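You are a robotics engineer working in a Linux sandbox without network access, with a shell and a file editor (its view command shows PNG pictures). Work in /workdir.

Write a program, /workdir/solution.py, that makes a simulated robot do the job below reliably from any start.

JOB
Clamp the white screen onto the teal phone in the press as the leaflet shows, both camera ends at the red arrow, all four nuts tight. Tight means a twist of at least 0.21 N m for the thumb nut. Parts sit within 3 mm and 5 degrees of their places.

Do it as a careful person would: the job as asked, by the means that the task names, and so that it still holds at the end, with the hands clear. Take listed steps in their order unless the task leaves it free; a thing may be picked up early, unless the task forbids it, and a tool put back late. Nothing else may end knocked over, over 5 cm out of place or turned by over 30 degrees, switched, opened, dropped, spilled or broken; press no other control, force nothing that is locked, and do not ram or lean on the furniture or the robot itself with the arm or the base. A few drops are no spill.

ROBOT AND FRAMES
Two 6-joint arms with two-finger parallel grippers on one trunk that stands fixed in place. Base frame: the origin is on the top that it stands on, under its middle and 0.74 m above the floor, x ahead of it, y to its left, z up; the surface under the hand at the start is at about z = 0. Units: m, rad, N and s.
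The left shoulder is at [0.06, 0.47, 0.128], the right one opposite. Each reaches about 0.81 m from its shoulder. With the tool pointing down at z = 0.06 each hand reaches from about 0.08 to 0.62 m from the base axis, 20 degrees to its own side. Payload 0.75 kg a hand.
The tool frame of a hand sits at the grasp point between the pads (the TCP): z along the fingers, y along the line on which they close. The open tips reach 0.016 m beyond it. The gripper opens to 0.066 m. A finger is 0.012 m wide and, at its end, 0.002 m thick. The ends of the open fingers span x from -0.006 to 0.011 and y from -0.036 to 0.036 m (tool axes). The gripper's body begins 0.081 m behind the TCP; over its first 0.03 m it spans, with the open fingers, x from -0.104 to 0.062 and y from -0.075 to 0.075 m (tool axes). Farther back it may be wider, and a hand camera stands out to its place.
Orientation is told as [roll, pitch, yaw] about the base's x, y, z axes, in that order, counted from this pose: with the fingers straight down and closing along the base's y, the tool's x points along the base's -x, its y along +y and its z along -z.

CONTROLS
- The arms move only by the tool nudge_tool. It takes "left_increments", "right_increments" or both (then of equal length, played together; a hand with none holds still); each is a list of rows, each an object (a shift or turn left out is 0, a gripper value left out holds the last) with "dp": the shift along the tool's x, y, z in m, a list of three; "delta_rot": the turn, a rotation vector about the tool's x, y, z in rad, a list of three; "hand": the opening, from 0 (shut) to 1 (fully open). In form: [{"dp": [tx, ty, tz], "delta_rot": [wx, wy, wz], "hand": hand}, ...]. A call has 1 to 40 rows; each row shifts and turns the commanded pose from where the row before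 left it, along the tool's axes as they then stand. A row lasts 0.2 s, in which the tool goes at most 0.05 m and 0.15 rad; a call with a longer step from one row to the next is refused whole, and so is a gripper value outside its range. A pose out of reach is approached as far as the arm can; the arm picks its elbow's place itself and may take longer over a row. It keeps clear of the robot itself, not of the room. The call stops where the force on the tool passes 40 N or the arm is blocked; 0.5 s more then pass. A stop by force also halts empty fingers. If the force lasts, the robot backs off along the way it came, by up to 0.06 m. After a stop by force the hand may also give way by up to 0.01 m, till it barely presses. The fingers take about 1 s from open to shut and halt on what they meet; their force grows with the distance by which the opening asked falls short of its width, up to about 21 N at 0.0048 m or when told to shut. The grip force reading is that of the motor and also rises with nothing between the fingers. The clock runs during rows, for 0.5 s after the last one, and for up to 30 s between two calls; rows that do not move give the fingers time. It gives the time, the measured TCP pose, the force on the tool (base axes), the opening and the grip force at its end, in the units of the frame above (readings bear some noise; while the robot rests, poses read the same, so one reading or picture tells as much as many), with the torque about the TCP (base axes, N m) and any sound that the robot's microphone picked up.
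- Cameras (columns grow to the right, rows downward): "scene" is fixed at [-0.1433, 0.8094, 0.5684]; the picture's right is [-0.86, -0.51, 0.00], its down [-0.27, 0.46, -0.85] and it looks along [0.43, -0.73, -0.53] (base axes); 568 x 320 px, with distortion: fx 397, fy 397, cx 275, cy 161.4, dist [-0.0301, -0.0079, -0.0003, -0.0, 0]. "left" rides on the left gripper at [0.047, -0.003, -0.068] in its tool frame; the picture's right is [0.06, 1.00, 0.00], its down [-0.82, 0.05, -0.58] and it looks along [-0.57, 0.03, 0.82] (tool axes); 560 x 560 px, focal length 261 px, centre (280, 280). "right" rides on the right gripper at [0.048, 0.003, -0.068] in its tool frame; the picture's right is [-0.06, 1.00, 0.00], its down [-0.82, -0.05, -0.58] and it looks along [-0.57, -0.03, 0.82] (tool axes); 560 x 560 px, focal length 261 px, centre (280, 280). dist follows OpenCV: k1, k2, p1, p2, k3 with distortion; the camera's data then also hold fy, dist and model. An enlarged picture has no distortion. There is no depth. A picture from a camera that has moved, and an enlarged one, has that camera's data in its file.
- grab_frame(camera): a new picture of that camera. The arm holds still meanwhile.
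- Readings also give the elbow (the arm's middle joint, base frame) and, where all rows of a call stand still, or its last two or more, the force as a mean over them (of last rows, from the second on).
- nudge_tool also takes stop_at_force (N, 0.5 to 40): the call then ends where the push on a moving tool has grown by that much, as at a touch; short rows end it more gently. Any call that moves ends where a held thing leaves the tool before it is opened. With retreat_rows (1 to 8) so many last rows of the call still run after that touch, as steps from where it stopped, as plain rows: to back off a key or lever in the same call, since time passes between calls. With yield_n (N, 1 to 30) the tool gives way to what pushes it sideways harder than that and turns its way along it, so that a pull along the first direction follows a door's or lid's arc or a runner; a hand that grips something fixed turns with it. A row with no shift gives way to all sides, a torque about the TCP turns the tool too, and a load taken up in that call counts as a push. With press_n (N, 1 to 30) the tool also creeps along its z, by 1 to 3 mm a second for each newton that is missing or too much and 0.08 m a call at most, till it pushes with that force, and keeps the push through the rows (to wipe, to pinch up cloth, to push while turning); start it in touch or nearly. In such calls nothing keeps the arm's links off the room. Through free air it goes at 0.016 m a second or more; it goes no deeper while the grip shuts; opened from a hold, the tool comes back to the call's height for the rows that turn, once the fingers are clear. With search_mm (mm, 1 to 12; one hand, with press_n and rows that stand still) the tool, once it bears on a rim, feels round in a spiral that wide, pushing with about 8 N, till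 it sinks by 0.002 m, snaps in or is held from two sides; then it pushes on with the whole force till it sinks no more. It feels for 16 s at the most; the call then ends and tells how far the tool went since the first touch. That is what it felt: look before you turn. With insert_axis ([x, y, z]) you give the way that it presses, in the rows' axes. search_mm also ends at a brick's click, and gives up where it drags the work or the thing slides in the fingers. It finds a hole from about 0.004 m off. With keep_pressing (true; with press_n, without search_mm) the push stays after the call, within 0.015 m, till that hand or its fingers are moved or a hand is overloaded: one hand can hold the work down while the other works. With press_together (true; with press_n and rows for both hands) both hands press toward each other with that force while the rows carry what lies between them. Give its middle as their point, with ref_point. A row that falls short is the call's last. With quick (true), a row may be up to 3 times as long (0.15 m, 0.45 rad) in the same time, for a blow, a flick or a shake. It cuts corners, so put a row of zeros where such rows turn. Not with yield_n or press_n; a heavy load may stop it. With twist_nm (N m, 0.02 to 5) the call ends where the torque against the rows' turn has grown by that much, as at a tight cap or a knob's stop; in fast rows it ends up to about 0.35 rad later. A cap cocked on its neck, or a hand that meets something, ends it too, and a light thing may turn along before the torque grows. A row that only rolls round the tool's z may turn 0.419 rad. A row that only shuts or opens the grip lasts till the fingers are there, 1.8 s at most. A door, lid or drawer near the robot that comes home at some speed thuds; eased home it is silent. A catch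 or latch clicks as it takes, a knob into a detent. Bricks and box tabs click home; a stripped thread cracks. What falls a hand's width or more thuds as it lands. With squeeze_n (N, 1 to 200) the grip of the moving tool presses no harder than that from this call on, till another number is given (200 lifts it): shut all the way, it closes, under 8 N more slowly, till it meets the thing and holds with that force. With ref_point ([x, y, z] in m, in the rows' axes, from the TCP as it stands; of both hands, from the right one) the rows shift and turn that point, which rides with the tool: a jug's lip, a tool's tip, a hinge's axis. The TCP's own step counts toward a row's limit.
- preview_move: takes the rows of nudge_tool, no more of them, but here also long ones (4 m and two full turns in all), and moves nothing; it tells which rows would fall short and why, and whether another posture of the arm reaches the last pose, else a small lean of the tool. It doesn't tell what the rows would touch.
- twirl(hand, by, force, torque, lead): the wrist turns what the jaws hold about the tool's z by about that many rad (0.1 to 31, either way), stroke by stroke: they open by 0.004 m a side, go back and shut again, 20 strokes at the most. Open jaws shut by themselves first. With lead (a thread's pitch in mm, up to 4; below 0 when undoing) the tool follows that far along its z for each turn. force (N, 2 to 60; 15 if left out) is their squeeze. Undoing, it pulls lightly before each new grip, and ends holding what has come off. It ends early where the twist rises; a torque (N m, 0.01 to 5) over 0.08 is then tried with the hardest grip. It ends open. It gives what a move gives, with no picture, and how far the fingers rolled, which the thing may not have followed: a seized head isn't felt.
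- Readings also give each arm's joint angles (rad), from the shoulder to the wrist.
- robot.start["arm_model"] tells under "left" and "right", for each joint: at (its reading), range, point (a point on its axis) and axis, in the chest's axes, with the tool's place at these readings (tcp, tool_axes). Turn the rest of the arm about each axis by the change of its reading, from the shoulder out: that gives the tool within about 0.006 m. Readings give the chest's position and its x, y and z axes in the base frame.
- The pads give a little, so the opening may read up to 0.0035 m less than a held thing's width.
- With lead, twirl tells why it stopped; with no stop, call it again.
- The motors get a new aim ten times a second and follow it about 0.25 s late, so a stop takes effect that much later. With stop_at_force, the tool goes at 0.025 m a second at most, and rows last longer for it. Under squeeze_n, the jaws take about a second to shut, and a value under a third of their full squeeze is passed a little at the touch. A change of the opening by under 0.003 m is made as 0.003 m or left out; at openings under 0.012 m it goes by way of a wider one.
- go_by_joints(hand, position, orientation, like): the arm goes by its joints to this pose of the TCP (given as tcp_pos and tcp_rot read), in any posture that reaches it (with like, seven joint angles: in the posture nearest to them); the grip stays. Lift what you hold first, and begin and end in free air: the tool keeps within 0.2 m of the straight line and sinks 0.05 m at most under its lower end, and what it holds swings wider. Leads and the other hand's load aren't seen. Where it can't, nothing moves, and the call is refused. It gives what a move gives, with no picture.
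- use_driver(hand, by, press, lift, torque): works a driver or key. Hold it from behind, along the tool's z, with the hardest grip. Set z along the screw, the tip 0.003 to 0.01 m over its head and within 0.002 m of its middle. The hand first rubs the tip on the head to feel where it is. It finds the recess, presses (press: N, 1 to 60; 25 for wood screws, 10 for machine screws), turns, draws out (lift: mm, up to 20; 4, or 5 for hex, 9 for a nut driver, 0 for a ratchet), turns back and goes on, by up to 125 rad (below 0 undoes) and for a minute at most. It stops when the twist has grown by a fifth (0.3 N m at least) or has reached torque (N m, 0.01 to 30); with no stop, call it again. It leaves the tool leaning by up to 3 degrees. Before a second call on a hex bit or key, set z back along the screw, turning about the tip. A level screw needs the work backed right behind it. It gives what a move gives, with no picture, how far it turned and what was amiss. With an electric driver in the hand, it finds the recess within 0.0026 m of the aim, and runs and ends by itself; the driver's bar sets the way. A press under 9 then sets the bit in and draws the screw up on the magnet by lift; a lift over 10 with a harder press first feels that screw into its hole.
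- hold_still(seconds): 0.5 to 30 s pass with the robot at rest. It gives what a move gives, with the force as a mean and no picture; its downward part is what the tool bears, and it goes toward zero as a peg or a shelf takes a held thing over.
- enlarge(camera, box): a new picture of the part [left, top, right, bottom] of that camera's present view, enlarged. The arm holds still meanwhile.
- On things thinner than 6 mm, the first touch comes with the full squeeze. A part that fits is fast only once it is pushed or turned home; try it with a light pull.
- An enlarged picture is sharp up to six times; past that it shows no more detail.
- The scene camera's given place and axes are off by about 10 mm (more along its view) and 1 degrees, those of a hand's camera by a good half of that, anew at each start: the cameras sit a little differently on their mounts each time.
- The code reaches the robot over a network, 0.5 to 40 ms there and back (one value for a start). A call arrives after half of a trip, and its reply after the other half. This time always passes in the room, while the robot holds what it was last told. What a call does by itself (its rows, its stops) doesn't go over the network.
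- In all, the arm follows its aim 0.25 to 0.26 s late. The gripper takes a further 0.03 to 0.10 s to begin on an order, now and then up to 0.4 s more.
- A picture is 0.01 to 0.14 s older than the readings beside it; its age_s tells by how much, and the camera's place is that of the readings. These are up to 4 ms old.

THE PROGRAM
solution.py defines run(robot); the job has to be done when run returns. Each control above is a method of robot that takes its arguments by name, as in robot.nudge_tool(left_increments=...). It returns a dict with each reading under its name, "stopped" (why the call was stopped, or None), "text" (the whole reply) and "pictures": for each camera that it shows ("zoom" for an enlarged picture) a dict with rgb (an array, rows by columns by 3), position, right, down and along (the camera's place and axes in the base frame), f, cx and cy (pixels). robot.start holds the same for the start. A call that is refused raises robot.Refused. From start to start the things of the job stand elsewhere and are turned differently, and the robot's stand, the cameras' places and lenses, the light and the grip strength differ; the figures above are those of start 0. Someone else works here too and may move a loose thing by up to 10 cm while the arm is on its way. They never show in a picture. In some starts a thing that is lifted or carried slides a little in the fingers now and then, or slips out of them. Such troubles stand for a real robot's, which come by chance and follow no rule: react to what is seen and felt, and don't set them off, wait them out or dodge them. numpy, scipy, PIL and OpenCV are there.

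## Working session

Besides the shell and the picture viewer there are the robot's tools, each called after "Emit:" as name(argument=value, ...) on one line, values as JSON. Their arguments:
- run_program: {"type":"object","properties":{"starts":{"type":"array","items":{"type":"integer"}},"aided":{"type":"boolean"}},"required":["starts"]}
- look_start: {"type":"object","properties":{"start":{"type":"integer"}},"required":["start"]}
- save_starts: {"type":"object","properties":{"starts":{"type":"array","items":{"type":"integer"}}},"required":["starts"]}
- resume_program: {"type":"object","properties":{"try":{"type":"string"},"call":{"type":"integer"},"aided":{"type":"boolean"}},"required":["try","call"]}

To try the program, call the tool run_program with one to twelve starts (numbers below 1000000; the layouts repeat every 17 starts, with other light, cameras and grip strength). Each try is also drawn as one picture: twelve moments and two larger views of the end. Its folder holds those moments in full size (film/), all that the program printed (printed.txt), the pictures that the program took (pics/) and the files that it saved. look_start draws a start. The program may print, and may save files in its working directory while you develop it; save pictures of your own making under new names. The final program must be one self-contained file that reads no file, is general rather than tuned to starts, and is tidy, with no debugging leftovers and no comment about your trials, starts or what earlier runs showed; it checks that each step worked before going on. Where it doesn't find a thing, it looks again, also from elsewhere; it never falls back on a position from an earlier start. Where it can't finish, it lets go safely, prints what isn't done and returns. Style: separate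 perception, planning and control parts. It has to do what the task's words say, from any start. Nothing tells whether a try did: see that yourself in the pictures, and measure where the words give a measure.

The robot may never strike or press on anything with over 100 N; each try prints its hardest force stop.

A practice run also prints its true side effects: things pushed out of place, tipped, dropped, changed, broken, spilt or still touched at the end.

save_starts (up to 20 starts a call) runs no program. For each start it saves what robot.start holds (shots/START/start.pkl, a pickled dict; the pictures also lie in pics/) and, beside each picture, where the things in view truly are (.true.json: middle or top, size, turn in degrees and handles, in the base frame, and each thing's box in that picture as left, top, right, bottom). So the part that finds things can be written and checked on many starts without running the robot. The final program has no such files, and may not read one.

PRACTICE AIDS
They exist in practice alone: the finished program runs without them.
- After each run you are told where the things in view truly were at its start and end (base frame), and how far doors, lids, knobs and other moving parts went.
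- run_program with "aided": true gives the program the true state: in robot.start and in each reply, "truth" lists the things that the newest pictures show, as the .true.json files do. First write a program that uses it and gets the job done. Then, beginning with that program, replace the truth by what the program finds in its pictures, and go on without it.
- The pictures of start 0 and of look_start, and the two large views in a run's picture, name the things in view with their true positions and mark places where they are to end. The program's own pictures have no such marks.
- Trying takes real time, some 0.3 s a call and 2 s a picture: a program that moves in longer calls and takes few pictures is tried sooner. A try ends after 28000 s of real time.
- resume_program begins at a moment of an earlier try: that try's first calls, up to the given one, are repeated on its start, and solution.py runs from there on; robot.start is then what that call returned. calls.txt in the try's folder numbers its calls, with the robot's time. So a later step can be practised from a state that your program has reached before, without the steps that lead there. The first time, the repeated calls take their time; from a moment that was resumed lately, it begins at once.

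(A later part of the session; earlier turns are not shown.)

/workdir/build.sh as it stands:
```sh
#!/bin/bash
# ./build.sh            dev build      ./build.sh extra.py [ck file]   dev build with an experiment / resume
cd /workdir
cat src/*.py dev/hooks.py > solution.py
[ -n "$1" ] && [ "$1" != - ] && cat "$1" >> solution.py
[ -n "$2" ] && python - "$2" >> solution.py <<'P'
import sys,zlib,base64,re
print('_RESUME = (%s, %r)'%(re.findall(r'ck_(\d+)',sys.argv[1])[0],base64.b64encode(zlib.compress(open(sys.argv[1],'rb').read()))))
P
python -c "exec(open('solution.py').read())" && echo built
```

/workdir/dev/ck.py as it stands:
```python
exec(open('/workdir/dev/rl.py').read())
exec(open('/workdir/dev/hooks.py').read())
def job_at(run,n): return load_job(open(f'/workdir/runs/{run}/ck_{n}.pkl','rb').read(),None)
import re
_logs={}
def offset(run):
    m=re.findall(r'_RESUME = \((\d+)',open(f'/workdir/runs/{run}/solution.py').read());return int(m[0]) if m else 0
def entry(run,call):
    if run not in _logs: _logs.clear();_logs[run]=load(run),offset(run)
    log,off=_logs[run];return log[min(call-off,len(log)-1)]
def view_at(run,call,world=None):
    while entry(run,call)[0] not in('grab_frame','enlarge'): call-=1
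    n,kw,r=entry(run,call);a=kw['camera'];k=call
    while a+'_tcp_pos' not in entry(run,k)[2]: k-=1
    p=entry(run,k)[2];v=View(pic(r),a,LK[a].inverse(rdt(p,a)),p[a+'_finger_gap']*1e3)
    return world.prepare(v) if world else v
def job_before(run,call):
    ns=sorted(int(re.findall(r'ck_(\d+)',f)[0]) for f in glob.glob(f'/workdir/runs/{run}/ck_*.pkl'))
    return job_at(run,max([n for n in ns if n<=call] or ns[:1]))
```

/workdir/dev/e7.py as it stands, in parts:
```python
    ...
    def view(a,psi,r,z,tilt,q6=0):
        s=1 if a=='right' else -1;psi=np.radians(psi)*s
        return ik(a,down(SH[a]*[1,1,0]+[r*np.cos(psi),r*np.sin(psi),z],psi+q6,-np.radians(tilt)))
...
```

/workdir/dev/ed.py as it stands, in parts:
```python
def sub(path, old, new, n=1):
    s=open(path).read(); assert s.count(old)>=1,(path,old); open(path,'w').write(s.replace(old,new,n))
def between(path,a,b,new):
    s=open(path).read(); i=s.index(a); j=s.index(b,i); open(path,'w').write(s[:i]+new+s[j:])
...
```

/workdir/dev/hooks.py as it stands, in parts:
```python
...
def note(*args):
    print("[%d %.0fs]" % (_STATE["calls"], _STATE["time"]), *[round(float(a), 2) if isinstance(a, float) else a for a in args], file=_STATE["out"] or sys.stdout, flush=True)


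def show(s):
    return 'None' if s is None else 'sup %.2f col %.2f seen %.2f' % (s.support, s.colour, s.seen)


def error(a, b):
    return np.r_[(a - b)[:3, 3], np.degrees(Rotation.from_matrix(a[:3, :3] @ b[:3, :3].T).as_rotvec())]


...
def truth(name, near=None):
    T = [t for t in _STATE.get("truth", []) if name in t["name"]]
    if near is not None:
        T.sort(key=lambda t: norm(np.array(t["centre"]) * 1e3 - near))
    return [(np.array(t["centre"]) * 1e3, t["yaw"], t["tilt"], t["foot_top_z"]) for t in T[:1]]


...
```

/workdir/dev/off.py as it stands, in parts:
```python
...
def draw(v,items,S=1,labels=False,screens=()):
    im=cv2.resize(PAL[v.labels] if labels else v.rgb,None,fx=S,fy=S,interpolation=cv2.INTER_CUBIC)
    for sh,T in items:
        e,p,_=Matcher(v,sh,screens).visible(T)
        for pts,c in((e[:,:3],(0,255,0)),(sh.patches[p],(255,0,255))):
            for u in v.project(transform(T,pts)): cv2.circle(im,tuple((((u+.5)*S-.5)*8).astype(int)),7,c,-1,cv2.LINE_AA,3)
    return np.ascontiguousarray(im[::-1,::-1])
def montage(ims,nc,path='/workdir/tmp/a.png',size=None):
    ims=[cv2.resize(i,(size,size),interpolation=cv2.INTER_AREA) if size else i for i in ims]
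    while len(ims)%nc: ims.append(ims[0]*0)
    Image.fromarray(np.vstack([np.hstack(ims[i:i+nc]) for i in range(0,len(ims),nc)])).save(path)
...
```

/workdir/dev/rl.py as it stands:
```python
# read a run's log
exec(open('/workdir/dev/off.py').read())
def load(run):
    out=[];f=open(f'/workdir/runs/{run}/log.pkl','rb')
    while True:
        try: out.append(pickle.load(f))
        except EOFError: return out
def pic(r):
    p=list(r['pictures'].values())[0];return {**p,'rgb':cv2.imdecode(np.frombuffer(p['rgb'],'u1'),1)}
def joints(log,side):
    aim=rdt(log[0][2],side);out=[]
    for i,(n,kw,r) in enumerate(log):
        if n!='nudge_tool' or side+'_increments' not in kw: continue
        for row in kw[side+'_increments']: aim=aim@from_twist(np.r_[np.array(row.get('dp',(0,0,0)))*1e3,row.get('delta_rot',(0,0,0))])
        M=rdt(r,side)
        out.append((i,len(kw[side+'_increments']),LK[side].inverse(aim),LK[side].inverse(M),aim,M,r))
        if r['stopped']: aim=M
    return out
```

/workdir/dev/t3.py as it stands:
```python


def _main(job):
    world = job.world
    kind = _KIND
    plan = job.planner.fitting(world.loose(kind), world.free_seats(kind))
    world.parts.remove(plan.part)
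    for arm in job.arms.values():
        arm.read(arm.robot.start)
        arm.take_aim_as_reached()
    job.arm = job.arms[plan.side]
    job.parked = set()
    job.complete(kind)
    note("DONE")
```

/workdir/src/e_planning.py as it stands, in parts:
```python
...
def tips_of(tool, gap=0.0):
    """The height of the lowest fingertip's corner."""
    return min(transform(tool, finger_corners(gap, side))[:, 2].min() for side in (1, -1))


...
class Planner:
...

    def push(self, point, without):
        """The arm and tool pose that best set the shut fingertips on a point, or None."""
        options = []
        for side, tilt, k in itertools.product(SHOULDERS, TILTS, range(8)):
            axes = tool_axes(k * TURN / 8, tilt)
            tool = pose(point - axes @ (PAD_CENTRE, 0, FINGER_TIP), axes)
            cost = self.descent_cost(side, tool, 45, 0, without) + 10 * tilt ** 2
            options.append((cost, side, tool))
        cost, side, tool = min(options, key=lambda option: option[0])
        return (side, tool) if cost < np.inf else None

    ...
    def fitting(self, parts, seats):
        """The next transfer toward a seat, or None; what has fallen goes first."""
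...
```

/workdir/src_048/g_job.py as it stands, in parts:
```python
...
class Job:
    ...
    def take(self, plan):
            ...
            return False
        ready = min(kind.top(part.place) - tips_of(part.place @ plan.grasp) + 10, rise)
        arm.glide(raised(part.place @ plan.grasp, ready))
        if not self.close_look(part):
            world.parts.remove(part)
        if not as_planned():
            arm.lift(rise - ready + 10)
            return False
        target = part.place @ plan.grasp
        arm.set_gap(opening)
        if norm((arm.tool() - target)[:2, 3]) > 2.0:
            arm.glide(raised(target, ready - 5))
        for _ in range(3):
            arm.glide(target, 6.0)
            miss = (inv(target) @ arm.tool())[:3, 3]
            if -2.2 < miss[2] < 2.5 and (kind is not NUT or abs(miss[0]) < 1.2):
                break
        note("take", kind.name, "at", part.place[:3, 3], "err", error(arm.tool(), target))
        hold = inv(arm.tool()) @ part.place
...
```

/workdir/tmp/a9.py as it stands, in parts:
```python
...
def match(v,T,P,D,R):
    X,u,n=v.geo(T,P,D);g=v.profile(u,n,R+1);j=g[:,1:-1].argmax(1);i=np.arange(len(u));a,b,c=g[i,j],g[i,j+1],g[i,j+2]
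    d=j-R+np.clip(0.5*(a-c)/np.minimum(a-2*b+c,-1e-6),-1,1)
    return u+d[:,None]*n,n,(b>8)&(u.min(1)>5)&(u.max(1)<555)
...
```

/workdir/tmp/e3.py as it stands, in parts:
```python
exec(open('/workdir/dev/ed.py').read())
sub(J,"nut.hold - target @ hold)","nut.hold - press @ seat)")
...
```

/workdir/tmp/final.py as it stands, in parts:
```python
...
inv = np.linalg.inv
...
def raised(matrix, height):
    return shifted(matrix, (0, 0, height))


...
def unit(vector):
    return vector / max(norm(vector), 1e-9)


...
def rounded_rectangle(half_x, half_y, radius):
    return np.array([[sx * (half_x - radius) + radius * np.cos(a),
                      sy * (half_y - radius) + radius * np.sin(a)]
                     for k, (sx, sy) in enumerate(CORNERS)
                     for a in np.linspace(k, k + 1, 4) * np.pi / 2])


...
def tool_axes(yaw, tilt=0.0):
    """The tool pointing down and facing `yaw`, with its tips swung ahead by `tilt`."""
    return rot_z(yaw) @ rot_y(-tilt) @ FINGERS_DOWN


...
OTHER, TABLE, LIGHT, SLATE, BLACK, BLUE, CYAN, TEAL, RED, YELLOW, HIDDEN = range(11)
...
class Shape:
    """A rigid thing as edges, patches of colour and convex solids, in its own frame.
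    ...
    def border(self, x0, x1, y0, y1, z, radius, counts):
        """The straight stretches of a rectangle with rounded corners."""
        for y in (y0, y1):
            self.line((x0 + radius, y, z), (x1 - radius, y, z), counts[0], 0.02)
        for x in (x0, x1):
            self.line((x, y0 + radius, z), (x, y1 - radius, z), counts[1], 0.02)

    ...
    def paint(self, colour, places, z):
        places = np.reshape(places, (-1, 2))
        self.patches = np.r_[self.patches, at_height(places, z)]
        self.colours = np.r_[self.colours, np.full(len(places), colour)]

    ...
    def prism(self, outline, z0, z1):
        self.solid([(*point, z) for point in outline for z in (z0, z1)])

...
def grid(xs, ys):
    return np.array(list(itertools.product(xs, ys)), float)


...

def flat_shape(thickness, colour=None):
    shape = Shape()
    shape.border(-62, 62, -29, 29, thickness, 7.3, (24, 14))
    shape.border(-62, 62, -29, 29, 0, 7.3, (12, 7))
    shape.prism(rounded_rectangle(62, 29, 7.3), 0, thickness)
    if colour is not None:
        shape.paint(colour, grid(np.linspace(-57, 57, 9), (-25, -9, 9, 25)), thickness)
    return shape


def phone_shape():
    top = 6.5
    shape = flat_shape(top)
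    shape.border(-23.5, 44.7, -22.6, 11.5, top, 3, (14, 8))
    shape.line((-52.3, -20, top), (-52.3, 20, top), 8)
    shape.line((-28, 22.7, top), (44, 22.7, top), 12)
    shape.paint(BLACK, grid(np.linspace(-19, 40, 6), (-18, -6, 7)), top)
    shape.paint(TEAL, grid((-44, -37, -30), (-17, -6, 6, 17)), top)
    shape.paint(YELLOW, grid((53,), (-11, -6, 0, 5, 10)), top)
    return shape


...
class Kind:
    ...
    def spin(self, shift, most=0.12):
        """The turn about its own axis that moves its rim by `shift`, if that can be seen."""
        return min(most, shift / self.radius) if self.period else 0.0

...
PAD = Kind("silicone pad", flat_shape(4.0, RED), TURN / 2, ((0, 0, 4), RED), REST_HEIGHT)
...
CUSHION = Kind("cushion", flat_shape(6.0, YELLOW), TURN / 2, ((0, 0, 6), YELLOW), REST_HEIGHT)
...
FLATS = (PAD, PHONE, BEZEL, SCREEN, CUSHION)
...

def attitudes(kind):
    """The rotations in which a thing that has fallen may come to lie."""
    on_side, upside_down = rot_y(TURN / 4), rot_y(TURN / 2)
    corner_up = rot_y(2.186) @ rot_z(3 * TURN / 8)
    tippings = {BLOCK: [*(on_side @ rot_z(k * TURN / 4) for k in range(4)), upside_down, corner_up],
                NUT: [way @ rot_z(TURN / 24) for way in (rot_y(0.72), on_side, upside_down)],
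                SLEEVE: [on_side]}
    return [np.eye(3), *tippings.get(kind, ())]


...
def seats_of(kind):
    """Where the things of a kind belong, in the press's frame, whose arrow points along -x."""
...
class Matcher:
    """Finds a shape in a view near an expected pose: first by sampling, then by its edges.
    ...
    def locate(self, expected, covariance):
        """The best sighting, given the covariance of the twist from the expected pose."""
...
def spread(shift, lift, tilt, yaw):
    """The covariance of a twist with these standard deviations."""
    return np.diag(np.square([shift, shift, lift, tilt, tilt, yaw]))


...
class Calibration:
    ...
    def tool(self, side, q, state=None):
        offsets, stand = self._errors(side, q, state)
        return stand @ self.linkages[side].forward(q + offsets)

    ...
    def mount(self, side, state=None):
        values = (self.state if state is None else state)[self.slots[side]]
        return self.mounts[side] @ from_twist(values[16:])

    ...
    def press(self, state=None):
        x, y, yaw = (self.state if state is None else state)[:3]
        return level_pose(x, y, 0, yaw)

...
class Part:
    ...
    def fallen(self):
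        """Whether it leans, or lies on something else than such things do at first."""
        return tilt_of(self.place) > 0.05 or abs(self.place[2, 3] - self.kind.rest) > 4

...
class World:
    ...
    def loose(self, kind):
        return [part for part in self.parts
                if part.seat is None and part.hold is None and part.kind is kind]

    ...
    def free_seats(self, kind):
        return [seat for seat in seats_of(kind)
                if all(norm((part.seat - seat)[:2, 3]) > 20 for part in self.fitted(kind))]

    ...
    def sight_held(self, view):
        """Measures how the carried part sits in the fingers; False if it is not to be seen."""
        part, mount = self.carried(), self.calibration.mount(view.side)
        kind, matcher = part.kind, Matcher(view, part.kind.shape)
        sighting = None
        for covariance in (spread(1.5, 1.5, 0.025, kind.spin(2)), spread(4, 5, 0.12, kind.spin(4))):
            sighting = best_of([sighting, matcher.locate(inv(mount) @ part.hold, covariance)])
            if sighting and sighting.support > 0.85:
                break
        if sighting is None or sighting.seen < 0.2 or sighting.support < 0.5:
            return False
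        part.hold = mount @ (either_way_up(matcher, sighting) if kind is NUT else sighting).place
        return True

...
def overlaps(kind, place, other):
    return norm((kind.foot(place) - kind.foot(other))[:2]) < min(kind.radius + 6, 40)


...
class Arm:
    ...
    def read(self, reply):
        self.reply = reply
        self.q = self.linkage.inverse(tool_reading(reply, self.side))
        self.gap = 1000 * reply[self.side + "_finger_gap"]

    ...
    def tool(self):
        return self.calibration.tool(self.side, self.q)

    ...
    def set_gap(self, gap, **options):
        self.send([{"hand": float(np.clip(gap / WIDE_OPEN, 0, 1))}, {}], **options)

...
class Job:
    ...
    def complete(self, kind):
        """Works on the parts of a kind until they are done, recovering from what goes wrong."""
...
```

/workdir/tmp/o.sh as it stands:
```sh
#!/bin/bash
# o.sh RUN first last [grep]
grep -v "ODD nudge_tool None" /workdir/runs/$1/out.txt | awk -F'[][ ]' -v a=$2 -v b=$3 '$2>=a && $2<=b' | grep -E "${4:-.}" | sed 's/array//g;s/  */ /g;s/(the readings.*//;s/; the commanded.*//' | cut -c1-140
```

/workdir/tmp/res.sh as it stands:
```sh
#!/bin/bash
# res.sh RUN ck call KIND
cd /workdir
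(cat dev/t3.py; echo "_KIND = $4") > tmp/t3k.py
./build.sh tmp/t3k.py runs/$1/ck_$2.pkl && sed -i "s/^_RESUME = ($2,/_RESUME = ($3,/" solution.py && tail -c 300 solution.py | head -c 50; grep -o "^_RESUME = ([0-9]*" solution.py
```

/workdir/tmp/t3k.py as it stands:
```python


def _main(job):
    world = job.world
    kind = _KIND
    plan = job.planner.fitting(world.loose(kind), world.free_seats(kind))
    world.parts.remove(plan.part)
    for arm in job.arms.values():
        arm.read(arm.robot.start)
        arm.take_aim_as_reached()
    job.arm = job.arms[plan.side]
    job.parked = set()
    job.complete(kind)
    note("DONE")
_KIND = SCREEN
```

```bash
cd /workdir && cat dev/off.py; cat dev/hooks.py | head -120
```

```text
# offline helpers
import pickle,sys,glob
from PIL import Image
for f in sorted(glob.glob('/workdir/src/*.py')): exec(compile(open(f).read(),f,'exec'))
np.set_printoptions(precision=2,suppress=True,linewidth=170)
LK={'left':Linkage((60,470,128)),'right':Linkage((60,-470,128))}
def rdt(r,a): return pose(np.array(r[a+'_tcp_pos'])*1e3,Rotation.from_euler('xyz',r[a+'_tcp_rot']).as_matrix()@FINGERS_DOWN)
def campose(p):
    u,_,v=np.linalg.svd(np.c_[p['right'],p['down'],p['along']]);return pose(np.array(p['position'])*1e3,u@v)
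def mkview(l): a=l['arm'];return View(l['pic'],a,LK[a].inverse(rdt(l['r'],a)),l['r'][a+'_finger_gap']*1e3)
PAL=np.array([(128,0,128),(190,170,120),(255,255,255),(70,90,120),(0,0,0),(0,0,255),(0,220,255),(0,130,110),(255,0,0),(255,220,0),(60,60,60)],np.uint8)
def draw(v,items,S=1,labels=False,screens=()):
    im=cv2.resize(PAL[v.labels] if labels else v.rgb,None,fx=S,fy=S,interpolation=cv2.INTER_CUBIC)
    for sh,T in items:
        e,p,_=Matcher(v,sh,screens).visible(T)
        for pts,c in((e[:,:3],(0,255,0)),(sh.patches[p],(255,0,255))):
            for u in v.project(transform(T,pts)): cv2.circle(im,tuple((((u+.5)*S-.5)*8).astype(int)),7,c,-1,cv2.LINE_AA,3)
    return np.ascontiguousarray(im[::-1,::-1])
def montage(ims,nc,path='/workdir/tmp/a.png',size=None):
    ims=[cv2.resize(i,(size,size),interpolation=cv2.INTER_AREA) if size else i for i in ims]
    while len(ims)%nc: ims.append(ims[0]*0)
    Image.fromarray(np.vstack([np.hstack(ims[i:i+nc]) for i in range(0,len(ims),nc)])).save(path)
def show(s): return 'None' if s is None else 'sup %.2f col %.2f seen %.2f merit %.2f'%(s.support,s.colour,s.seen,s.merit)


# ---- development hooks ----
import time, pickle, io, os, sys, traceback, base64, zlib
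np.set_printoptions(precision=2, suppress=True, linewidth=200)
_LOG = []
_STATE = {"calls": 0, "time": 0.0, "out": None}


def note(*args):
    print("[%d %.0fs]" % (_STATE["calls"], _STATE["time"]), *[round(float(a), 2) if isinstance(a, float) else a for a in args], file=_STATE["out"] or sys.stdout, flush=True)


def show(s):
    return 'None' if s is None else 'sup %.2f col %.2f seen %.2f' % (s.support, s.colour, s.seen)


def error(a, b):
    return np.r_[(a - b)[:3, 3], np.degrees(Rotation.from_matrix(a[:3, :3] @ b[:3, :3].T).as_rotvec())]


class _Pickler(pickle.Pickler):
    def persistent_id(self, obj):
        if isinstance(obj, Kind):
            return obj.name
        if isinstance(obj, _Recorder):
            return "robot"
        if isinstance(obj, type) and obj in (Job, Arm, World, Planner, Calibration, Linkage, Part, Transfer):
            return "class " + obj.__name__
        if isinstance(obj, np.ndarray) and obj.ndim == 3 and obj.dtype == np.uint8:
            return "rgb %d" % obj.shape[0]


def dump_job(job):
    f = io.BytesIO()
    _Pickler(f, 2).dump(job)
    return f.getvalue()


def load_job(data, robot):
    class U(pickle.Unpickler):
        def persistent_load(self, name):
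            if name == "robot":
                return robot
            if name.startswith("class "):
                return globals()[name[6:]]
            if name.startswith("rgb "):
                return np.zeros((int(name[4:]),) * 2 + (3,), np.uint8)
            return [k for k in list(globals().values()) if isinstance(k, Kind) and k.name == name][0]
    job = U(io.BytesIO(data)).load()
    job.world.fixtures = dict(job.world.fixtures)
    return job


def checkpoint(job):
    if _STATE["out"]:
        open("ck_%d.pkl" % _STATE["calls"], "wb").write(dump_job(job))
    note("checkpoint")


def _slim(r):
    r = dict(r)
    r["pictures"] = {k: {**p, "rgb": cv2.imencode(".png", p["rgb"])[1].tobytes()} for k, p in (r.get("pictures") or {}).items()}
    return r


class _Recorder:
    def __init__(self, robot):
        self._robot, self.start, self.Refused = robot, robot.start, robot.Refused
        self._file = open("log.pkl", "wb")
        pickle.dump(("start", {}, _slim(robot.start)), self._file)

    def __getattr__(self, name):
        def call(**kw):
            _STATE["calls"] += 1
            r = getattr(self._robot, name)(**kw)
            _STATE["time"] = r.get("time", _STATE["time"])
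            if r.get("truth"):
                _STATE["truth"] = r["truth"]
            pickle.dump((name, kw, _slim(r)), self._file)
            self._file.flush()
            odd = [l for l in r["text"].split("\n") if any(w in l for w in ("sound", "reach", "left the")) and "stopped in" not in l]
            if odd or r["stopped"]:
                note("ODD", name, r["stopped"], odd)
            return r
        return call


_RESUME = None


def _main(job):
    job.work()


def run(robot):
    _STATE["out"] = open("out.txt", "w")
    robot = _Recorder(robot)
    began = time.time()
    try:
        if _RESUME:
            _STATE["calls"] = _RESUME[0]
            job = load_job(zlib.decompress(base64.b64decode(_RESUME[1])), robot)
        else:
            job = Job(robot)
        _main(job)
    except Exception:
        note(traceback.format_exc())
        print(traceback.format_exc().strip().split("\n")[-1])
    note("end; real %.0f s, cpu %.0f s" % (time.time() - began, time.process_time()))


def truth(name, near=None):
    T = [t for t in _STATE.get("truth", []) if name in t["name"]]
    if near is not None:
        T.sort(key=lambda t: norm(np.array(t["centre"]) * 1e3 - near))
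    return [(np.array(t["centre"]) * 1e3, t["yaw"], t["tilt"], t["foot_top_z"]) for t in T[:1]]


def brief(r):
```

```bash
cd /workdir && cat > tmp/g4.py <<'E'
exec(open('/workdir/dev/ck.py').read())
import sys
names={'silicone pad':'silicone','phone':'phone body','bezel':'bezel','screen':'touch screen','cushion':'cushion'}
def last_truth(run,c):
    while not entry(run,c)[2].get('truth'): c-=1
    return entry(run,c)[2]['truth']
rows=[]
for d in sorted(glob.glob('/workdir/runs/0[34]*_start*')):
    run=d.split('/')[-1]
    if int(run[:3])<35 or offset(run): continue
    try: lines=open(d+'/out.txt').read().split('\n')
    except: continue
    cur=None
    for l in lines:
        m=re.match(r'\[(\d+) \d+s\] (.*)',l)
        if not m: continue
        c,t=int(m[1]),m[2]
        if t.startswith('PLAN'):
            mm=re.match(r'PLAN (.*) (left|right) cost \S+ tilt (\d+) (\w+)',t)
            cur=dict(kind=mm[1],side=mm[2],tilt=int(mm[3]),holds=[]) if mm[1] in names and mm[4]=='seat' else None
        elif cur and t.startswith('hold'):
            cur['holds'].append(np.array(re.findall(r'-?\d+\.?\d*',t.split(']')[0]),float));cur.setdefault('first',c)
        elif cur and t.startswith('down'):
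            T=last_truth(run,c)
            b=[x for x in T if x['name']=='press base'];f=[x for x in T if names[cur['kind']] in x['name']]
            if not b or not f: cur=None;continue
            e=np.array(re.findall(r'-?\d+\.?\d*',t),float)[:3]
            off=(np.array(f[0]['centre'])-b[0]['centre'])*1e3-e
            r=entry(run,c)[2];tool=rdt(r,cur['side']);ax=unit(-tool[:3,0]*(1,1,0));ay=np.cross((0,0,1),ax)
            rows.append((cur['kind'],run,cur['first'],cur['side'],cur['tilt'],off@ax,off@ay,sum(h[0] for h in cur['holds']),sum(h[2] for h in cur['holds']),sum(h[4] for h in cur['holds'])))
            cur=None
pickle.dump(rows,open('/workdir/tmp/rows.pkl','wb'))
for k in names:
    R=[r for r in rows if r[0]==k];A=np.array([r[5:] for r in R])
    print(k,len(R),'mean',A.mean(0),'sd',A.std(0))
    for r in R:
        if abs(r[5])>1.8 or k=='cushion': print('    ',r[1:5],np.array(r[5:]))
E
timeout 550 python tmp/g4.py
```

```text
silicone pad 32 mean [ 0.54  0.15 -0.71  0.28 -0.1 ] sd [0.65 0.48 0.94 1.58 0.22]
     ('039_start20', 201, 'left', 18) [ 1.83 -0.39 -1.77  0.75 -0.29]
     ('049_start35', 383, 'left', 12) [ 2.63  0.65 -1.31  1.13 -0.19]
phone 31 mean [-0.03 -0.13 -0.11 -0.73 -0.03] sd [0.55 0.6  0.45 1.45 0.49]
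bezel 28 mean [-0.09  0.07 -0.4  -0.72  0.03] sd [0.89 0.34 0.82 0.57 0.39]
     ('035_start24', 403, 'right', 0) [-1.87 -0.57 -1.52  0.42  0.75]
     ('039_start20', 271, 'left', 18) [ 1.92 -0.12  0.98 -0.56 -0.04]
screen 27 mean [ 0.18  0.04  0.04  0.01 -0.03] sd [0.62 0.43 0.49 1.31 0.32]
cushion 35 mean [-0.76 -0.06 -1.44  1.13  0.5 ] sd [1.28 0.59 1.63 2.43 4.94]
     ('035_start17', 607, 'left', 12) [-1.84  0.61 -3.27  1.49  0.47]
     ('035_start22', 542, 'left', 0) [-1.09  0.19 -2.09 -0.58  0.22]
     ('035_start24', 462, 'left', 6) [ 0.3  -0.44 -0.63 -0.14 -0.83]
     ('038_start34', 368, 'left', 6) [-1.78 -0.1  -2.79  0.34 -0.16]
     ('038_start39', 329, 'left', 0) [-0.82  0.17 -2.32 -0.39 -0.48]
     ('038_start41', 398, 'left', 6) [0.63 0.13 0.44 1.09 0.06]
     ('038_start44', 329, 'left', 0) [-2.22 -0.09 -2.73  1.48 -0.32]
     ('038_start46', 375, 'left', 0) [-0.88 -0.13 -2.11  1.12 -0.  ]
     ('038_start49', 332, 'left', 0) [-1.67  0.28 -2.41  0.16 -0.09]
     ('039_start18', 344, 'left', 12) [ 0.5   0.01  0.28  3.18 -0.46]
     ('039_start19', 329, 'left', 18) [-0.73 -0.67 -3.69  2.23 -0.33]
     ('039_start20', 334, 'left', 18) [-2.57 -0.03 -4.92  2.24 -0.1 ]
     ('039_start20', 378, 'right', 0) [ 0.53 -0.56 -0.04 -0.8  -1.19]
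     ('039_start21', 451, 'left', 18) [-1.62  0.23 -2.65  2.08 -0.06]
     ('039_start30', 354, 'left', 18) [-3.17 -0.02 -3.68  1.52 -0.16]
     ('039_start30', 392, 'right', 18) [ 0.6  -0.53 -0.11 -0.18 -1.15]
     ('039_start33', 402, 'left', 18) [-0.68 -0.73 -1.85  0.25 -0.07]
     ('040_start23', 414, 'left', 18) [-0.35 -0.78 -0.75  0.18 -0.91]
     ('040_start25', 352, 'left', 0) [ 0.89 -0.59  0.6  -0.1  -0.61]
     ('040_start26', 352, 'left', 6) [ 0.84 -0.82 -0.06  3.8  -0.98]
     ('040_start28', 356, 'left', 18) [-2.26  0.37 -2.49  1.5  -0.18]
     ('040_start31', 356, 'left', 18) [ 0.53  0.57 -0.11  0.76 -0.59]
     ('040_start50', 362, 'left', 18) [ 1.58  0.99  0.21 -0.62 -1.81]
     ('042_start36', 555, 'left', 18) [ 0.87 -1.16 -1.09  0.88 -0.02]
     ('042_start38', 452, 'left', 18) [-1.19  1.03 -2.38  1.17  0.25]
     ('042_start42', 426, 'left', 0) [-0.97 -0.04 -1.57  0.28 -0.51]
     ('049_start38', 520, 'left', 18) [-2.53  0.18 -2.9   0.73 -0.05]
     ('049_start52', 535, 'left', 18) [-1.43  0.02 -2.3   1.19 -0.35]
     ('049_start53', 513, 'left', 18) [ 1.33  0.19 -0.97  0.86 -0.64]
     ('049_start55', 428, 'left', 18) [-3.34  0.73 -4.23  0.67 -0.25]
     ('049_start55', 470, 'right', 12) [ 0.08 -0.75  0.41  0.65 -1.61]
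     ('049_start55', 542, 'right', 12) [-1.54 -0.39  0.04 -0.31  0.59]
     ('049_start55', 609, 'right', 12) [-0.96 -0.64 -0.15 -0.16  0.12]
     ('049_start55', 717, 'left', 12) [-0.32  1.41  2.69 13.87 29.12]
     ('049_start55', 782, 'right', 12) [-1.22 -0.79 -0.76 -0.9   0.45]
```

```bash
cd /workdir && cat > tmp/g5.py <<'E'
exec(open('/workdir/dev/ck.py').read())
def held(run,call,kind):
    job=job_before(run,call);w=job.world
    v=view_at(run,call,w)
    lines=[l for l in open(f'/workdir/runs/{run}/out.txt') if int(re.match(r'\[(\d+)',l)[1])<=call] if 1 else 0
    return job,v
ims=[]
for run,call,tilt in (('049_start55',428,18),('039_start30',354,18),('038_start44',329,0)):
    job=job_before(run,call);w=job.world;kind=CUSHION
    plan=job.planner.fitting(w.loose(kind),w.free_seats(kind))
    v=view_at(run,call,w);mount=job.calibration.mount(v.side)
    hold=inv(plan.grasp)
    m=Matcher(v,kind.shape);s=m.locate(inv(mount)@hold,spread(1.5, 1.5, 0.025, kind.spin(2)))
    print(run,show(s),error(mount@s.place,hold),v.size,v.focal, np.sqrt(np.diag(inv(s.information))))
    ims+=[draw(v,[(kind.shape,s.place)],2)]
montage(ims,3,size=700)
E
python tmp/g5.py
```

```text
049_start55 sup 1.00 col 1.00 seen 0.63 [-3.77  0.06 -0.61 -0.17 -0.15 -0.55] [560 560] 260.6 [0.23 0.05 0.03 0.   0.   0.  ]
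039_start30 sup 1.00 col 1.00 seen 0.69 [-2.78  0.03  1.38 -0.16 -0.07 -0.13] [560 560] 260.6 [0.25 0.04 0.04 0.   0.   0.  ]
038_start44 sup 0.82 col 1.00 seen 0.87 [-1.93  0.16  1.52 -0.07  0.21 -0.  ] [560 560] 334.8 [0.17 0.02 0.06 0.   0.   0.  ]
```

View /workdir/tmp/a.png

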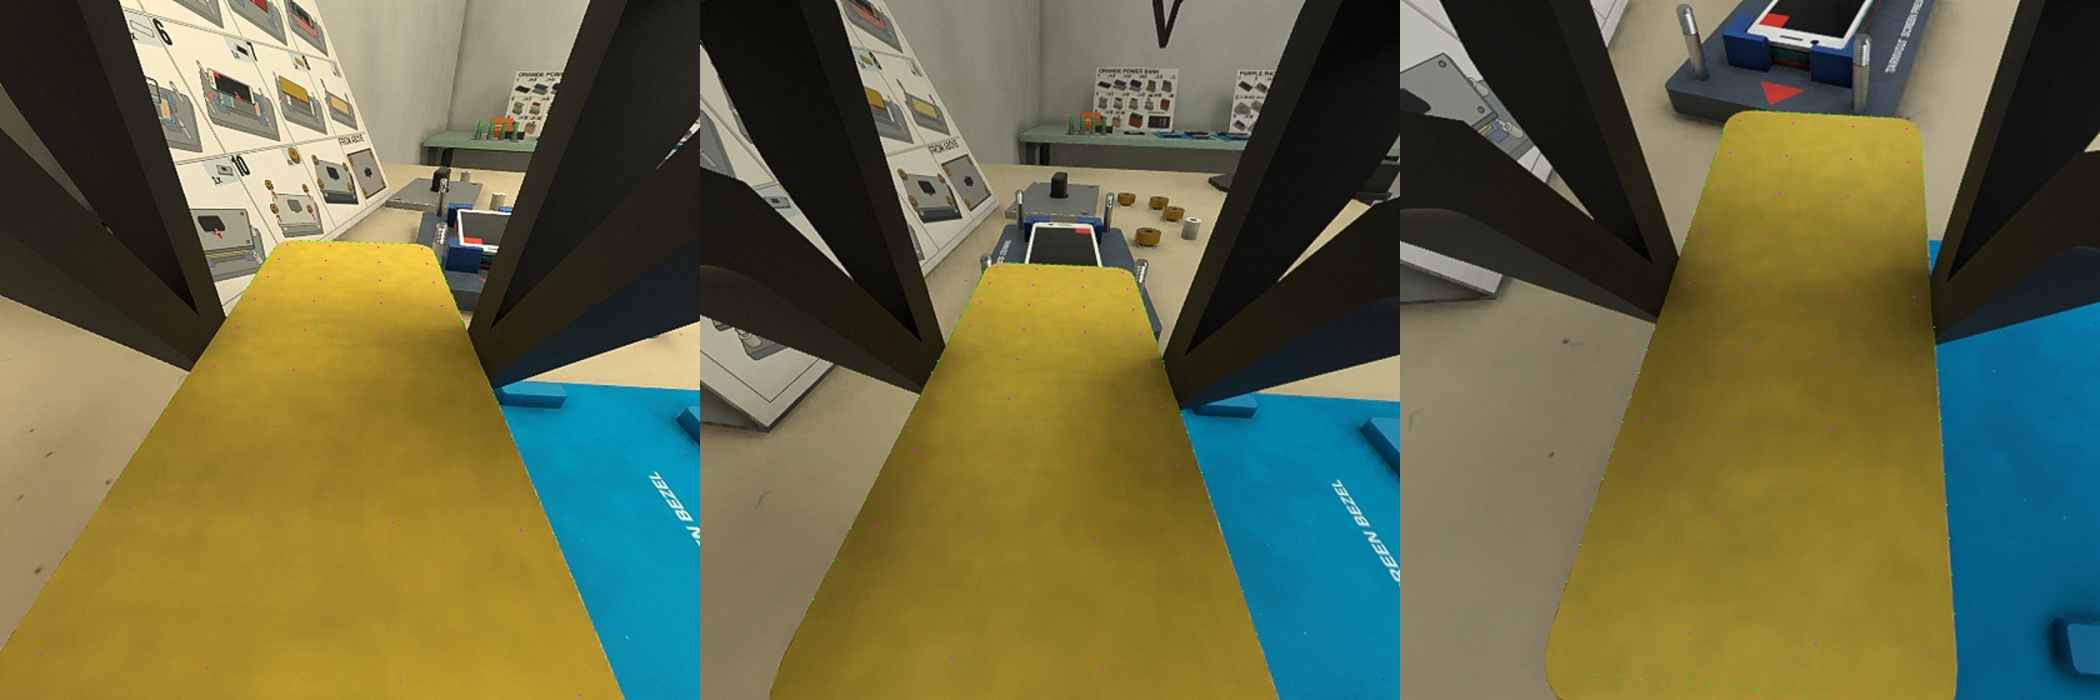

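```bash
cd /workdir && cat > tmp/g6.py <<'E'
exec(open('/workdir/dev/ck.py').read())
rows=pickle.load(open('/workdir/tmp/rows.pkl','rb'))
import copy
def narrowed(shape,share):
    s=copy.copy(shape);k=np.array([1,share,1])
    s.edges=shape.edges*np.r_[k,1,1,1];s.patches=shape.patches*k
    s.solids=[p/np.r_[k,1] for p in shape.solids]
    return s
for r in rows:
    if r[0] not in ('cushion','silicone pad') or r[3]!='left': continue
    kind=CUSHION if r[0]=='cushion' else PAD
    run,call=r[1:3]
    job=job_before(run,call);w=job.world
    if not w.loose(kind) or w.loose(kind)[0].fallen(): continue
    plan=job.planner.fitting(w.loose(kind),w.free_seats(kind))
    v=view_at(run,call,w);mount=job.calibration.mount(v.side)
    hold=inv(plan.grasp);out=[]
    for width in (58,v.gap+1,v.gap+0.5,v.gap):
        m=Matcher(v,narrowed(kind.shape,width/58));s=m.locate(inv(mount)@hold,spread(1.5, 1.5, 0.025, kind.spin(2)))
        out.append((s.place,s.support))
    tool=tool_axes(0,0)
    print(kind.name[:7],run,r[4],'gap %.1f'%v.gap,'true off %.1f'%r[5],' '.join('%.1f/%.2f'%(abs((inv(out[0][0])@p)[0,3]),s) for p,s in out),flush=True)
E
timeout 570 python tmp/g6.py
```

```text
silicon 035_start17 12 gap 57.3 true off 0.1 0.0/1.00 0.6/1.00 0.4/1.00 1.4/1.00
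cushion 035_start17 12 gap 56.1 true off -1.8 0.0/0.85 1.8/0.96 2.9/0.96 4.0/0.96
silicon 035_start22 6 gap 57.4 true off 0.3 0.0/1.00 0.6/1.00 0.2/1.00 1.0/1.00
cushion 035_start22 0 gap 56.4 true off -1.1 0.0/0.98 1.1/0.98 2.0/1.00 2.9/1.00
silicon 035_start24 6 gap 57.5 true off 0.2 0.0/0.91 0.0/0.85 0.0/0.91 0.0/0.93
cushion 035_start24 6 gap 55.9 true off 0.3 0.0/0.70 0.0/0.87 0.1/0.97 0.1/0.84
silicon 038_start34 6 gap 57.5 true off 0.1 0.0/1.00 0.9/1.00 0.0/1.00 1.0/1.00
cushion 038_start34 6 gap 56.1 true off -1.8 0.0/1.00 1.6/1.00 2.6/1.00 3.6/1.00
silicon 038_start39 0 gap 57.4 true off 0.2 0.0/0.84 0.7/0.77 1.1/0.93 0.9/0.96
cushion 038_start39 0 gap 56.5 true off -0.8 0.0/0.72 1.0/0.74 2.2/0.91 2.9/0.98
silicon 038_start41 6 gap 57.4 true off 0.3 0.0/0.94 0.0/0.85 0.0/1.00 0.0/0.94
cushion 038_start41 6 gap 56.0 true off 0.6 0.0/0.73 0.1/0.89 0.1/0.95 0.1/0.88
silicon 038_start44 0 gap 57.4 true off 0.2 0.0/1.00 0.2/0.88 0.0/1.00 0.7/1.00
cushion 038_start44 0 gap 56.1 true off -2.2 0.0/0.82 1.7/1.00 2.6/1.00 3.5/0.98
silicon 038_start46 0 gap 57.4 true off 0.7 0.0/1.00 0.7/1.00 0.2/1.00 1.0/1.00
cushion 038_start46 0 gap 56.3 true off -0.9 0.0/0.98 1.2/0.98 2.0/0.98 2.9/0.98
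silicon 038_start49 0 gap 57.3 true off -0.4 0.0/1.00 0.5/1.00 0.4/1.00 1.2/1.00
cushion 038_start49 0 gap 56.3 true off -1.7 0.0/0.96 1.3/0.98 2.2/0.98 3.1/0.96
silicon 039_start18 12 gap 57.5 true off 0.7 0.0/0.91 0.0/0.74 0.0/0.91 0.1/0.89
cushion 039_start18 12 gap 56.2 true off 0.5 0.0/0.68 0.4/0.77 0.2/0.89 0.3/0.89
silicon 039_start19 18 gap 57.3 true off 1.7 0.0/1.00 1.3/0.87 0.0/1.00 1.0/1.00
cushion 039_start19 18 gap 56.1 true off -0.7 0.0/0.78 2.0/0.93 3.1/0.96 4.2/0.98
silicon 039_start20 18 gap 57.5 true off 1.8 0.0/0.94 0.7/0.94 0.0/0.94 0.9/0.93
cushion 039_start20 18 gap 56.2 true off -2.6 0.0/0.91 1.8/0.98 3.2/0.91 4.2/0.94
silicon 039_start21 18 gap 57.3 true off -0.1 0.0/1.00 0.6/1.00 0.4/1.00 1.4/1.00
cushion 039_start21 18 gap 56.2 true off -1.6 0.0/0.98 1.5/0.98 2.6/0.98 3.6/0.98
silicon 039_start30 18 gap 57.4 true off 0.4 0.0/1.00 0.8/1.00 0.2/1.00 1.3/1.00
cushion 039_start30 18 gap 56.1 true off -3.2 0.0/1.00 1.9/0.98 2.9/0.96 4.0/0.96
silicon 039_start33 18 gap 57.4 true off 0.4 0.0/0.93 0.6/0.84 0.1/0.95 0.2/0.77
cushion 039_start33 18 gap 56.2 true off -0.7 0.0/0.89 1.1/0.98 1.8/0.94 2.4/0.96
silicon 040_start23 18 gap 57.3 true off 0.9 0.0/0.80 0.0/0.74 0.0/0.86 0.2/0.92
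cushion 040_start23 18 gap 56.3 true off -0.4 0.0/0.75 0.1/0.88 0.4/0.91 0.2/0.93
silicon 040_start25 0 gap 57.5 true off 0.6 0.0/0.93 0.1/0.78 0.0/0.93 0.1/1.00
cushion 040_start25 0 gap 56.4 true off 0.9 0.0/0.83 0.2/0.85 0.4/0.95 0.5/0.90
silicon 040_start26 6 gap 57.5 true off 0.9 0.0/0.99 0.0/0.84 0.0/0.99 0.0/0.88
cushion 040_start26 6 gap 56.3 true off 0.8 0.0/0.84 0.0/0.85 0.0/0.99 0.1/0.94
silicon 040_start28 18 gap 57.2 true off 1.0 0.0/1.00 0.4/1.00 0.6/1.00 1.1/0.89
cushion 040_start28 18 gap 56.5 true off -2.3 0.0/1.00 1.1/1.00 2.2/1.00 3.2/0.98
silicon 040_start31 18 gap 57.4 true off 1.5 0.0/0.86 0.2/0.85 0.0/0.89 0.9/0.89
cushion 040_start31 18 gap 56.2 true off 0.5 0.0/0.74 0.1/0.91 0.3/0.93 0.4/0.92
silicon 040_start50 18 gap 57.5 true off -0.3 0.0/1.00 0.4/0.81 0.0/1.00 0.5/0.91
cushion 040_start50 18 gap 56.3 true off 1.6 0.0/0.79 0.5/0.89 1.0/1.00 1.4/0.79
silicon 042_start36 18 gap 57.4 true off -0.2 0.0/0.86 0.4/0.77 0.5/0.91 0.6/0.92
cushion 042_start36 18 gap 56.1 true off 0.9 0.0/0.67 0.8/0.84 0.7/0.91 0.3/0.86
silicon 042_start37 18 gap 57.2 true off 0.6 0.0/0.98 0.4/0.98 0.6/0.98 1.6/0.98
silicon 042_start38 18 gap 57.4 true off 0.2 0.0/1.00 0.8/1.00 0.2/1.00 1.2/1.00
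cushion 042_start38 18 gap 56.4 true off -1.2 0.0/0.98 1.3/1.00 2.3/1.00 3.3/1.00
silicon 042_start42 0 gap 57.4 true off 0.7 0.0/0.98 0.7/0.98 0.2/0.98 1.1/0.98
cushion 042_start42 0 gap 56.2 true off -1.0 0.0/0.81 1.3/0.85 2.2/0.89 3.1/0.89
silicon 049_start35 12 gap 57.3 true off 2.6 0.0/0.93 0.6/0.93 0.3/0.93 1.3/0.93
silicon 049_start38 18 gap 57.3 true off -0.3 0.0/0.98 0.6/0.96 0.4/0.96 1.1/0.98
cushion 049_start38 18 gap 56.4 true off -2.5 0.0/1.00 1.2/1.00 2.3/1.00 3.3/0.98
silicon 049_start52 12 gap 57.4 true off 0.6 0.0/1.00 0.8/1.00 0.2/1.00 1.2/1.00
cushion 049_start52 18 gap 56.2 true off -1.4 0.0/0.75 1.8/0.70 1.9/0.70 0.0/0.68
silicon 049_start53 18 gap 57.4 true off 0.7 0.0/0.80 0.0/0.72 0.3/0.83 0.6/0.83
cushion 049_start53 18 gap 56.4 true off 1.3 0.0/0.70 0.1/0.78 0.2/0.85 0.3/0.85
silicon 049_start55 18 gap 57.5 true off 0.0 0.0/1.00 1.1/0.96 0.0/1.00 1.0/1.00
cushion 049_start55 18 gap 56.3 true off -3.3 0.0/1.00 1.5/1.00 2.5/1.00 3.6/1.00
silicon 049_start56 0 gap 57.4 true off 0.6 0.0/0.89 0.2/0.78 0.0/0.90 0.2/0.95
```

```bash
cd /workdir && cat > tmp/e1.py <<'E'
exec(open('/workdir/dev/ed.py').read())
between(B,'def flat_shape(','def phone_shape','''def flat_shape(thickness, colour=None, width=58.0):
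    shape, half = Shape(), width / 2
    shape.border(-62, 62, -half, half, thickness, 7.3, (24, 14))
    shape.border(-62, 62, -half, half, 0, 7.3, (12, 7))
    shape.prism(rounded_rectangle(62, half, 7.3), 0, thickness)
    if colour is not None:
        shape.paint(colour, grid(np.linspace(-57, 57, 9), (-25, -9, 9, 25)), thickness)
    return shape


''')
sub(W,'''        kind, matcher = part.kind, Matcher(view, part.kind.shape)
        sighting = None
''','''        kind, sighting = part.kind, None
        matcher = Matcher(view, held_shape(kind, view.gap))
''')
sub(B,'''def attitudes(kind):''','''def held_shape(kind, gap):
    """A thing's shape between fingers this far apart, which squash the cushion's foam."""
    return flat_shape(kind.height, YELLOW, gap + 0.6) if kind is CUSHION else kind.shape


def attitudes(kind):''')
sub(J,'''        target = part.place @ plan.grasp
        arm.set_gap(opening)
''','''        target = self.planner.off_the_stack(part, part.place @ plan.grasp)
        arm.set_gap(opening)
''')
sub(L,'''    def push(self, point, without):''','''    def off_the_stack(self, part, tool):
        """A pose for taking a part, raised so that no flat part under it is pinched as well."""
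        kind = part.kind
        if kind not in FLATS or not overlaps(kind, part.place, self.calibration.press()):
            return tool
        return raised(tool, max(seats_of(kind)[0][2, 3] + kind.height / 3 - tips_of(tool), 0))

    def push(self, point, without):''')
E
python tmp/e1.py && sed -n 236,275p src/g_job.py && ./build.sh - runs/049_start55/ck_445.pkl; ls runs/049_start55/ck_* | tr '\n' ' '
```

```text
        self.take_stock(self.look(), kind)
        if part.fallen() and not self.close_look(part):
            world.parts.remove(part)
        if not as_planned():
            return False
        ready = min(kind.top(part.place) - tips_of(part.place @ plan.grasp) + 10, rise)
        arm.glide(raised(part.place @ plan.grasp, ready))
        if not self.close_look(part):
            world.parts.remove(part)
        if not as_planned():
            arm.lift(rise - ready + 10)
            return False
        target = self.planner.off_the_stack(part, part.place @ plan.grasp)
        arm.set_gap(opening)
        if norm((arm.tool() - target)[:2, 3]) > 2.0:
            arm.glide(raised(target, ready - 5))
        for _ in range(3):
            arm.glide(target, 6.0)
            miss = (inv(target) @ arm.tool())[:3, 3]
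            if -2.2 < miss[2] < 2.5 and (kind is not NUT or abs(miss[0]) < 1.2):
                break
        note("take", kind.name, "at", part.place[:3, 3], "err", error(arm.tool(), target))
        hold = inv(arm.tool()) @ part.place
        arm.set_gap(0, squeeze_n=grip.squeeze)
        if not self.grips(kind, hold):
            raise Trouble(f"the fingers did not close on the {kind.name}")
        hold[1, 3] = inv(plan.grasp)[1, 3]
        part.hold, arm.load = hold, grip.weight
        arm.lift(rise)
        self.check_hold()
        return True

    def grips(self, kind, hold=None):
        """Whether the fingers stand as far apart as they should on a thing."""
        widths = [GRIPS[kind].width] + ([] if hold is None else [breadth(kind, hold)])
        return min(widths) - 5 < self.arm.gap < max(widths) + 2.5

    def check_hold(self):
        """Measures how the carried part sits in the fingers."""
        part = self.world.carried()
built
runs/049_start55/ck_1022.pkl runs/049_start55/ck_1025.pkl runs/049_start55/ck_1185.pkl runs/049_start55/ck_121.pkl runs/049_start55/ck_123.pkl runs/049_start55/ck_1319.pkl runs/049_start55/ck_1339.pkl runs/049_start55/ck_1459.pkl runs/049_start55/ck_1480.pkl runs/049_start55/ck_152.pkl runs/049_start55/ck_154.pkl runs/049_start55/ck_1639.pkl runs/049_start55/ck_181.pkl runs/049_start55/ck_183.pkl runs/049_start55/ck_237.pkl runs/049_start55/ck_265.pkl runs/049_start55/ck_267.pkl runs/049_start55/ck_296.pkl runs/049_start55/ck_298.pkl runs/049_start55/ck_355.pkl runs/049_start55/ck_357.pkl runs/049_start55/ck_385.pkl runs/049_start55/ck_387.pkl runs/049_start55/ck_414.pkl runs/049_start55/ck_416.pkl runs/049_start55/ck_445.pkl runs/049_start55/ck_487.pkl runs/049_start55/ck_557.pkl runs/049_start55/ck_60.pkl runs/049_start55/ck_626.pkl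 runs/049_start55/ck_736.pkl runs/049_start55/ck_797.pkl runs/049_start55/ck_819.pkl runs/049_start55/ck_876.pkl runs/049_start55/ck_878.pkl runs/049_start55/ck_907.pkl runs/049_start55/ck_909.pkl runs/049_start55/ck_938.pkl runs/049_start55/ck_940.pkl runs/049_start55/ck_960.pkl runs/049_start55/ck_992.pkl runs/049_start55/ck_994.pkl 
```

```bash
cd /workdir && cat > tmp/t4.py <<'E'


def _main(job):
    job.complete(CUSHION)
    note("DONE", truth("base"), truth("cushion"), truth("touch screen"), truth("bezel"))
E
./build.sh tmp/t4.py runs/049_start55/ck_445.pkl
```

```text
built
```

Emit:
resume_program(try="049_start55", call=445, aided=true)

```text
start 55: the program ran to its end; ended at 727 s after 42 calls; force stops 0; side effects: none; picture: runs/050_start55/film.png
truly, at the start (base frame, m): press base middle [0.392, -0.068, 0.028], turned -90.0 degrees; silicone pad middle [0.246, 0.187, 0.013], turned -72.0 degrees; teal phone body middle [0.199, 0.329, 0.014], turned -72.0 degrees; screen bezel middle [0.33, 0.214, 0.012], turned -72.0 degrees; white touch screen middle [0.282, 0.357, 0.012], turned -72.0 degrees; yellow cushion middle [0.413, 0.242, 0.014], turned -72.0 degrees; corner block middle [0.324, -0.223, 0.012], turned -76.0 degrees; spacer sleeve middle [0.255, -0.037, 0.011], turned 167.0 degrees; corner block middle [0.274, -0.14, 0.012], turned 147.0 degrees; spacer sleeve middle [0.274, 0.053, 0.011], turned -44.0 degrees; corner block middle [0.367, -0.315, 0.012], turned -164.0 degrees; spacer sleeve middle [0.445, -0.428, 0.011], turned 164.0 degrees; corner block middle [0.273, -0.206, 0.012], turned -7.0 degrees; spacer sleeve middle [0.38, -0.248, 0.011], turned -65.0 degrees; pressure plate middle [0.47, -0.29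, 0.02], turned -90.0 degrees; thumb nut middle [0.283, -0.091, 0.008], turned 99.0 degrees
truly, at the end (base frame, m): press base middle [0.382, -0.026, 0.028], turned -81.0 degrees; white touch screen middle [0.382, -0.026, 0.031], turned -81.0 degrees; yellow cushion middle [0.382, -0.027, 0.036], turned -81.0 degrees; corner block middle [0.399, 0.036, 0.024], turned 9.0 degrees; spacer sleeve middle [0.255, -0.037, 0.011], turned 167.0 degrees; corner block middle [0.366, -0.088, 0.024], turned -171.0 degrees; spacer sleeve middle [0.274, 0.053, 0.011], turned -44.0 degrees; corner block middle [0.416, -0.08, 0.024], turned -81.0 degrees; spacer sleeve middle [0.445, -0.428, 0.011], turned 164.0 degrees; corner block middle [0.348, 0.028, 0.024], turned 99.0 degrees; spacer sleeve middle [0.38, -0.248, 0.011], turned -65.0 degrees; pressure plate middle [0.47, -0.29, 0.02], turned -90.0 degrees; thumb nut middle [0.283, -0.091, 0.008], turned 99.0 degrees; thumb nut middle [0.221, -0.227, 0.008], turned -109.0 degrees; press leaflet middle [0.629, -0.03, 0.133], turned -90.0 degrees; phone parts rest middle [0.302, 0.284, 0.006], turned -72.0 degrees
Trying again: the cushion is not in its seat.
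```

```bash
cd /workdir && bash tmp/o.sh 050_start55 0 9999; tmp/res.sh 049_start35 474 490 SCREEN
```

```text
[447 685s] RESULT cushion sup 1.00 col 1.00 seen 0.73 [-0.93 3.9 1.11 1.82 0.24 0.09]
[450 688s] RESULT cushion sup 0.93 col 1.00 seen 0.99 [-1.36 4.28 1.58 1.8 -1.05 -0.07]
[450 688s] TROUBLE the cushion is not in its seat
[453 691s] PLAN cushion right cost 1.14 tilt 12 seat [382.24 -21.55]
[459 703s] change [ 0.16 -0.65 -0.2 ] [ 0. -0. 0.11]
[462 705s] change [ 0.03 -0.41 -0.37] [ 0. -0. 0.12]
[466 710s] take cushion at [381.22 -17.26 34.21] err [-0. 0.18 -1.92 -0.1 -0.04 0.05]
[470 714s] hold [ 0.28 0.04 2.78 -0.25 -1.68 0.04] gap 56.3 SLID
[471 715s] arrived [-0.33 0.82 0.42 0.17 -0.02 -0.24] bend 0.85
[473 716s] hold [-0.25 -0.01 0.11 0.12 0.11 -0. ] gap 56.3 
[475 717s] press [-0.05 0.52 0.25 0.01 0.03 0.01]
[478 719s] press [ 0.09 0.14 0.08 0. -0.04 0.01]
[480 720s] hold [ 0.7 0.02 -0.15 -0. -0.07 -0.01] gap 56.3 
[480 720s] ready [-0.61 -1.14 15.27 0.18 0.15 0.07] [ 4.27 0.04 18.47]
[481 721s] above [-0.15 -0.63 8.86 0.17 0.14 0.02]
[482 723s] down [-0.19 -0.59 0.01 -0.12 0.3 -0.11]
[485 726s] checkpoint
[487 727s] RESULT cushion sup 1.00 col 1.00 seen 0.82 [-0.34 -1.11 -0.12 -0.42 -0.04 -0.01]
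[487 727s] checkpoint
[487 727s] DONE [(([382., -26., 28.]), -81.0, 0, [0.0, 0.056])] [(([382., -27., 36.]), -81.0, 1, [0.033, 0.04])] [(([382., -26., 31.]), -81.
[487 727s] end; real 31 s, cpu 4 s
built
rEWTkYWDLkYx8JEMvx64Q4RegVaHWPivV4KeyAq9CUf+UsUNIS_RESUME = (490
```

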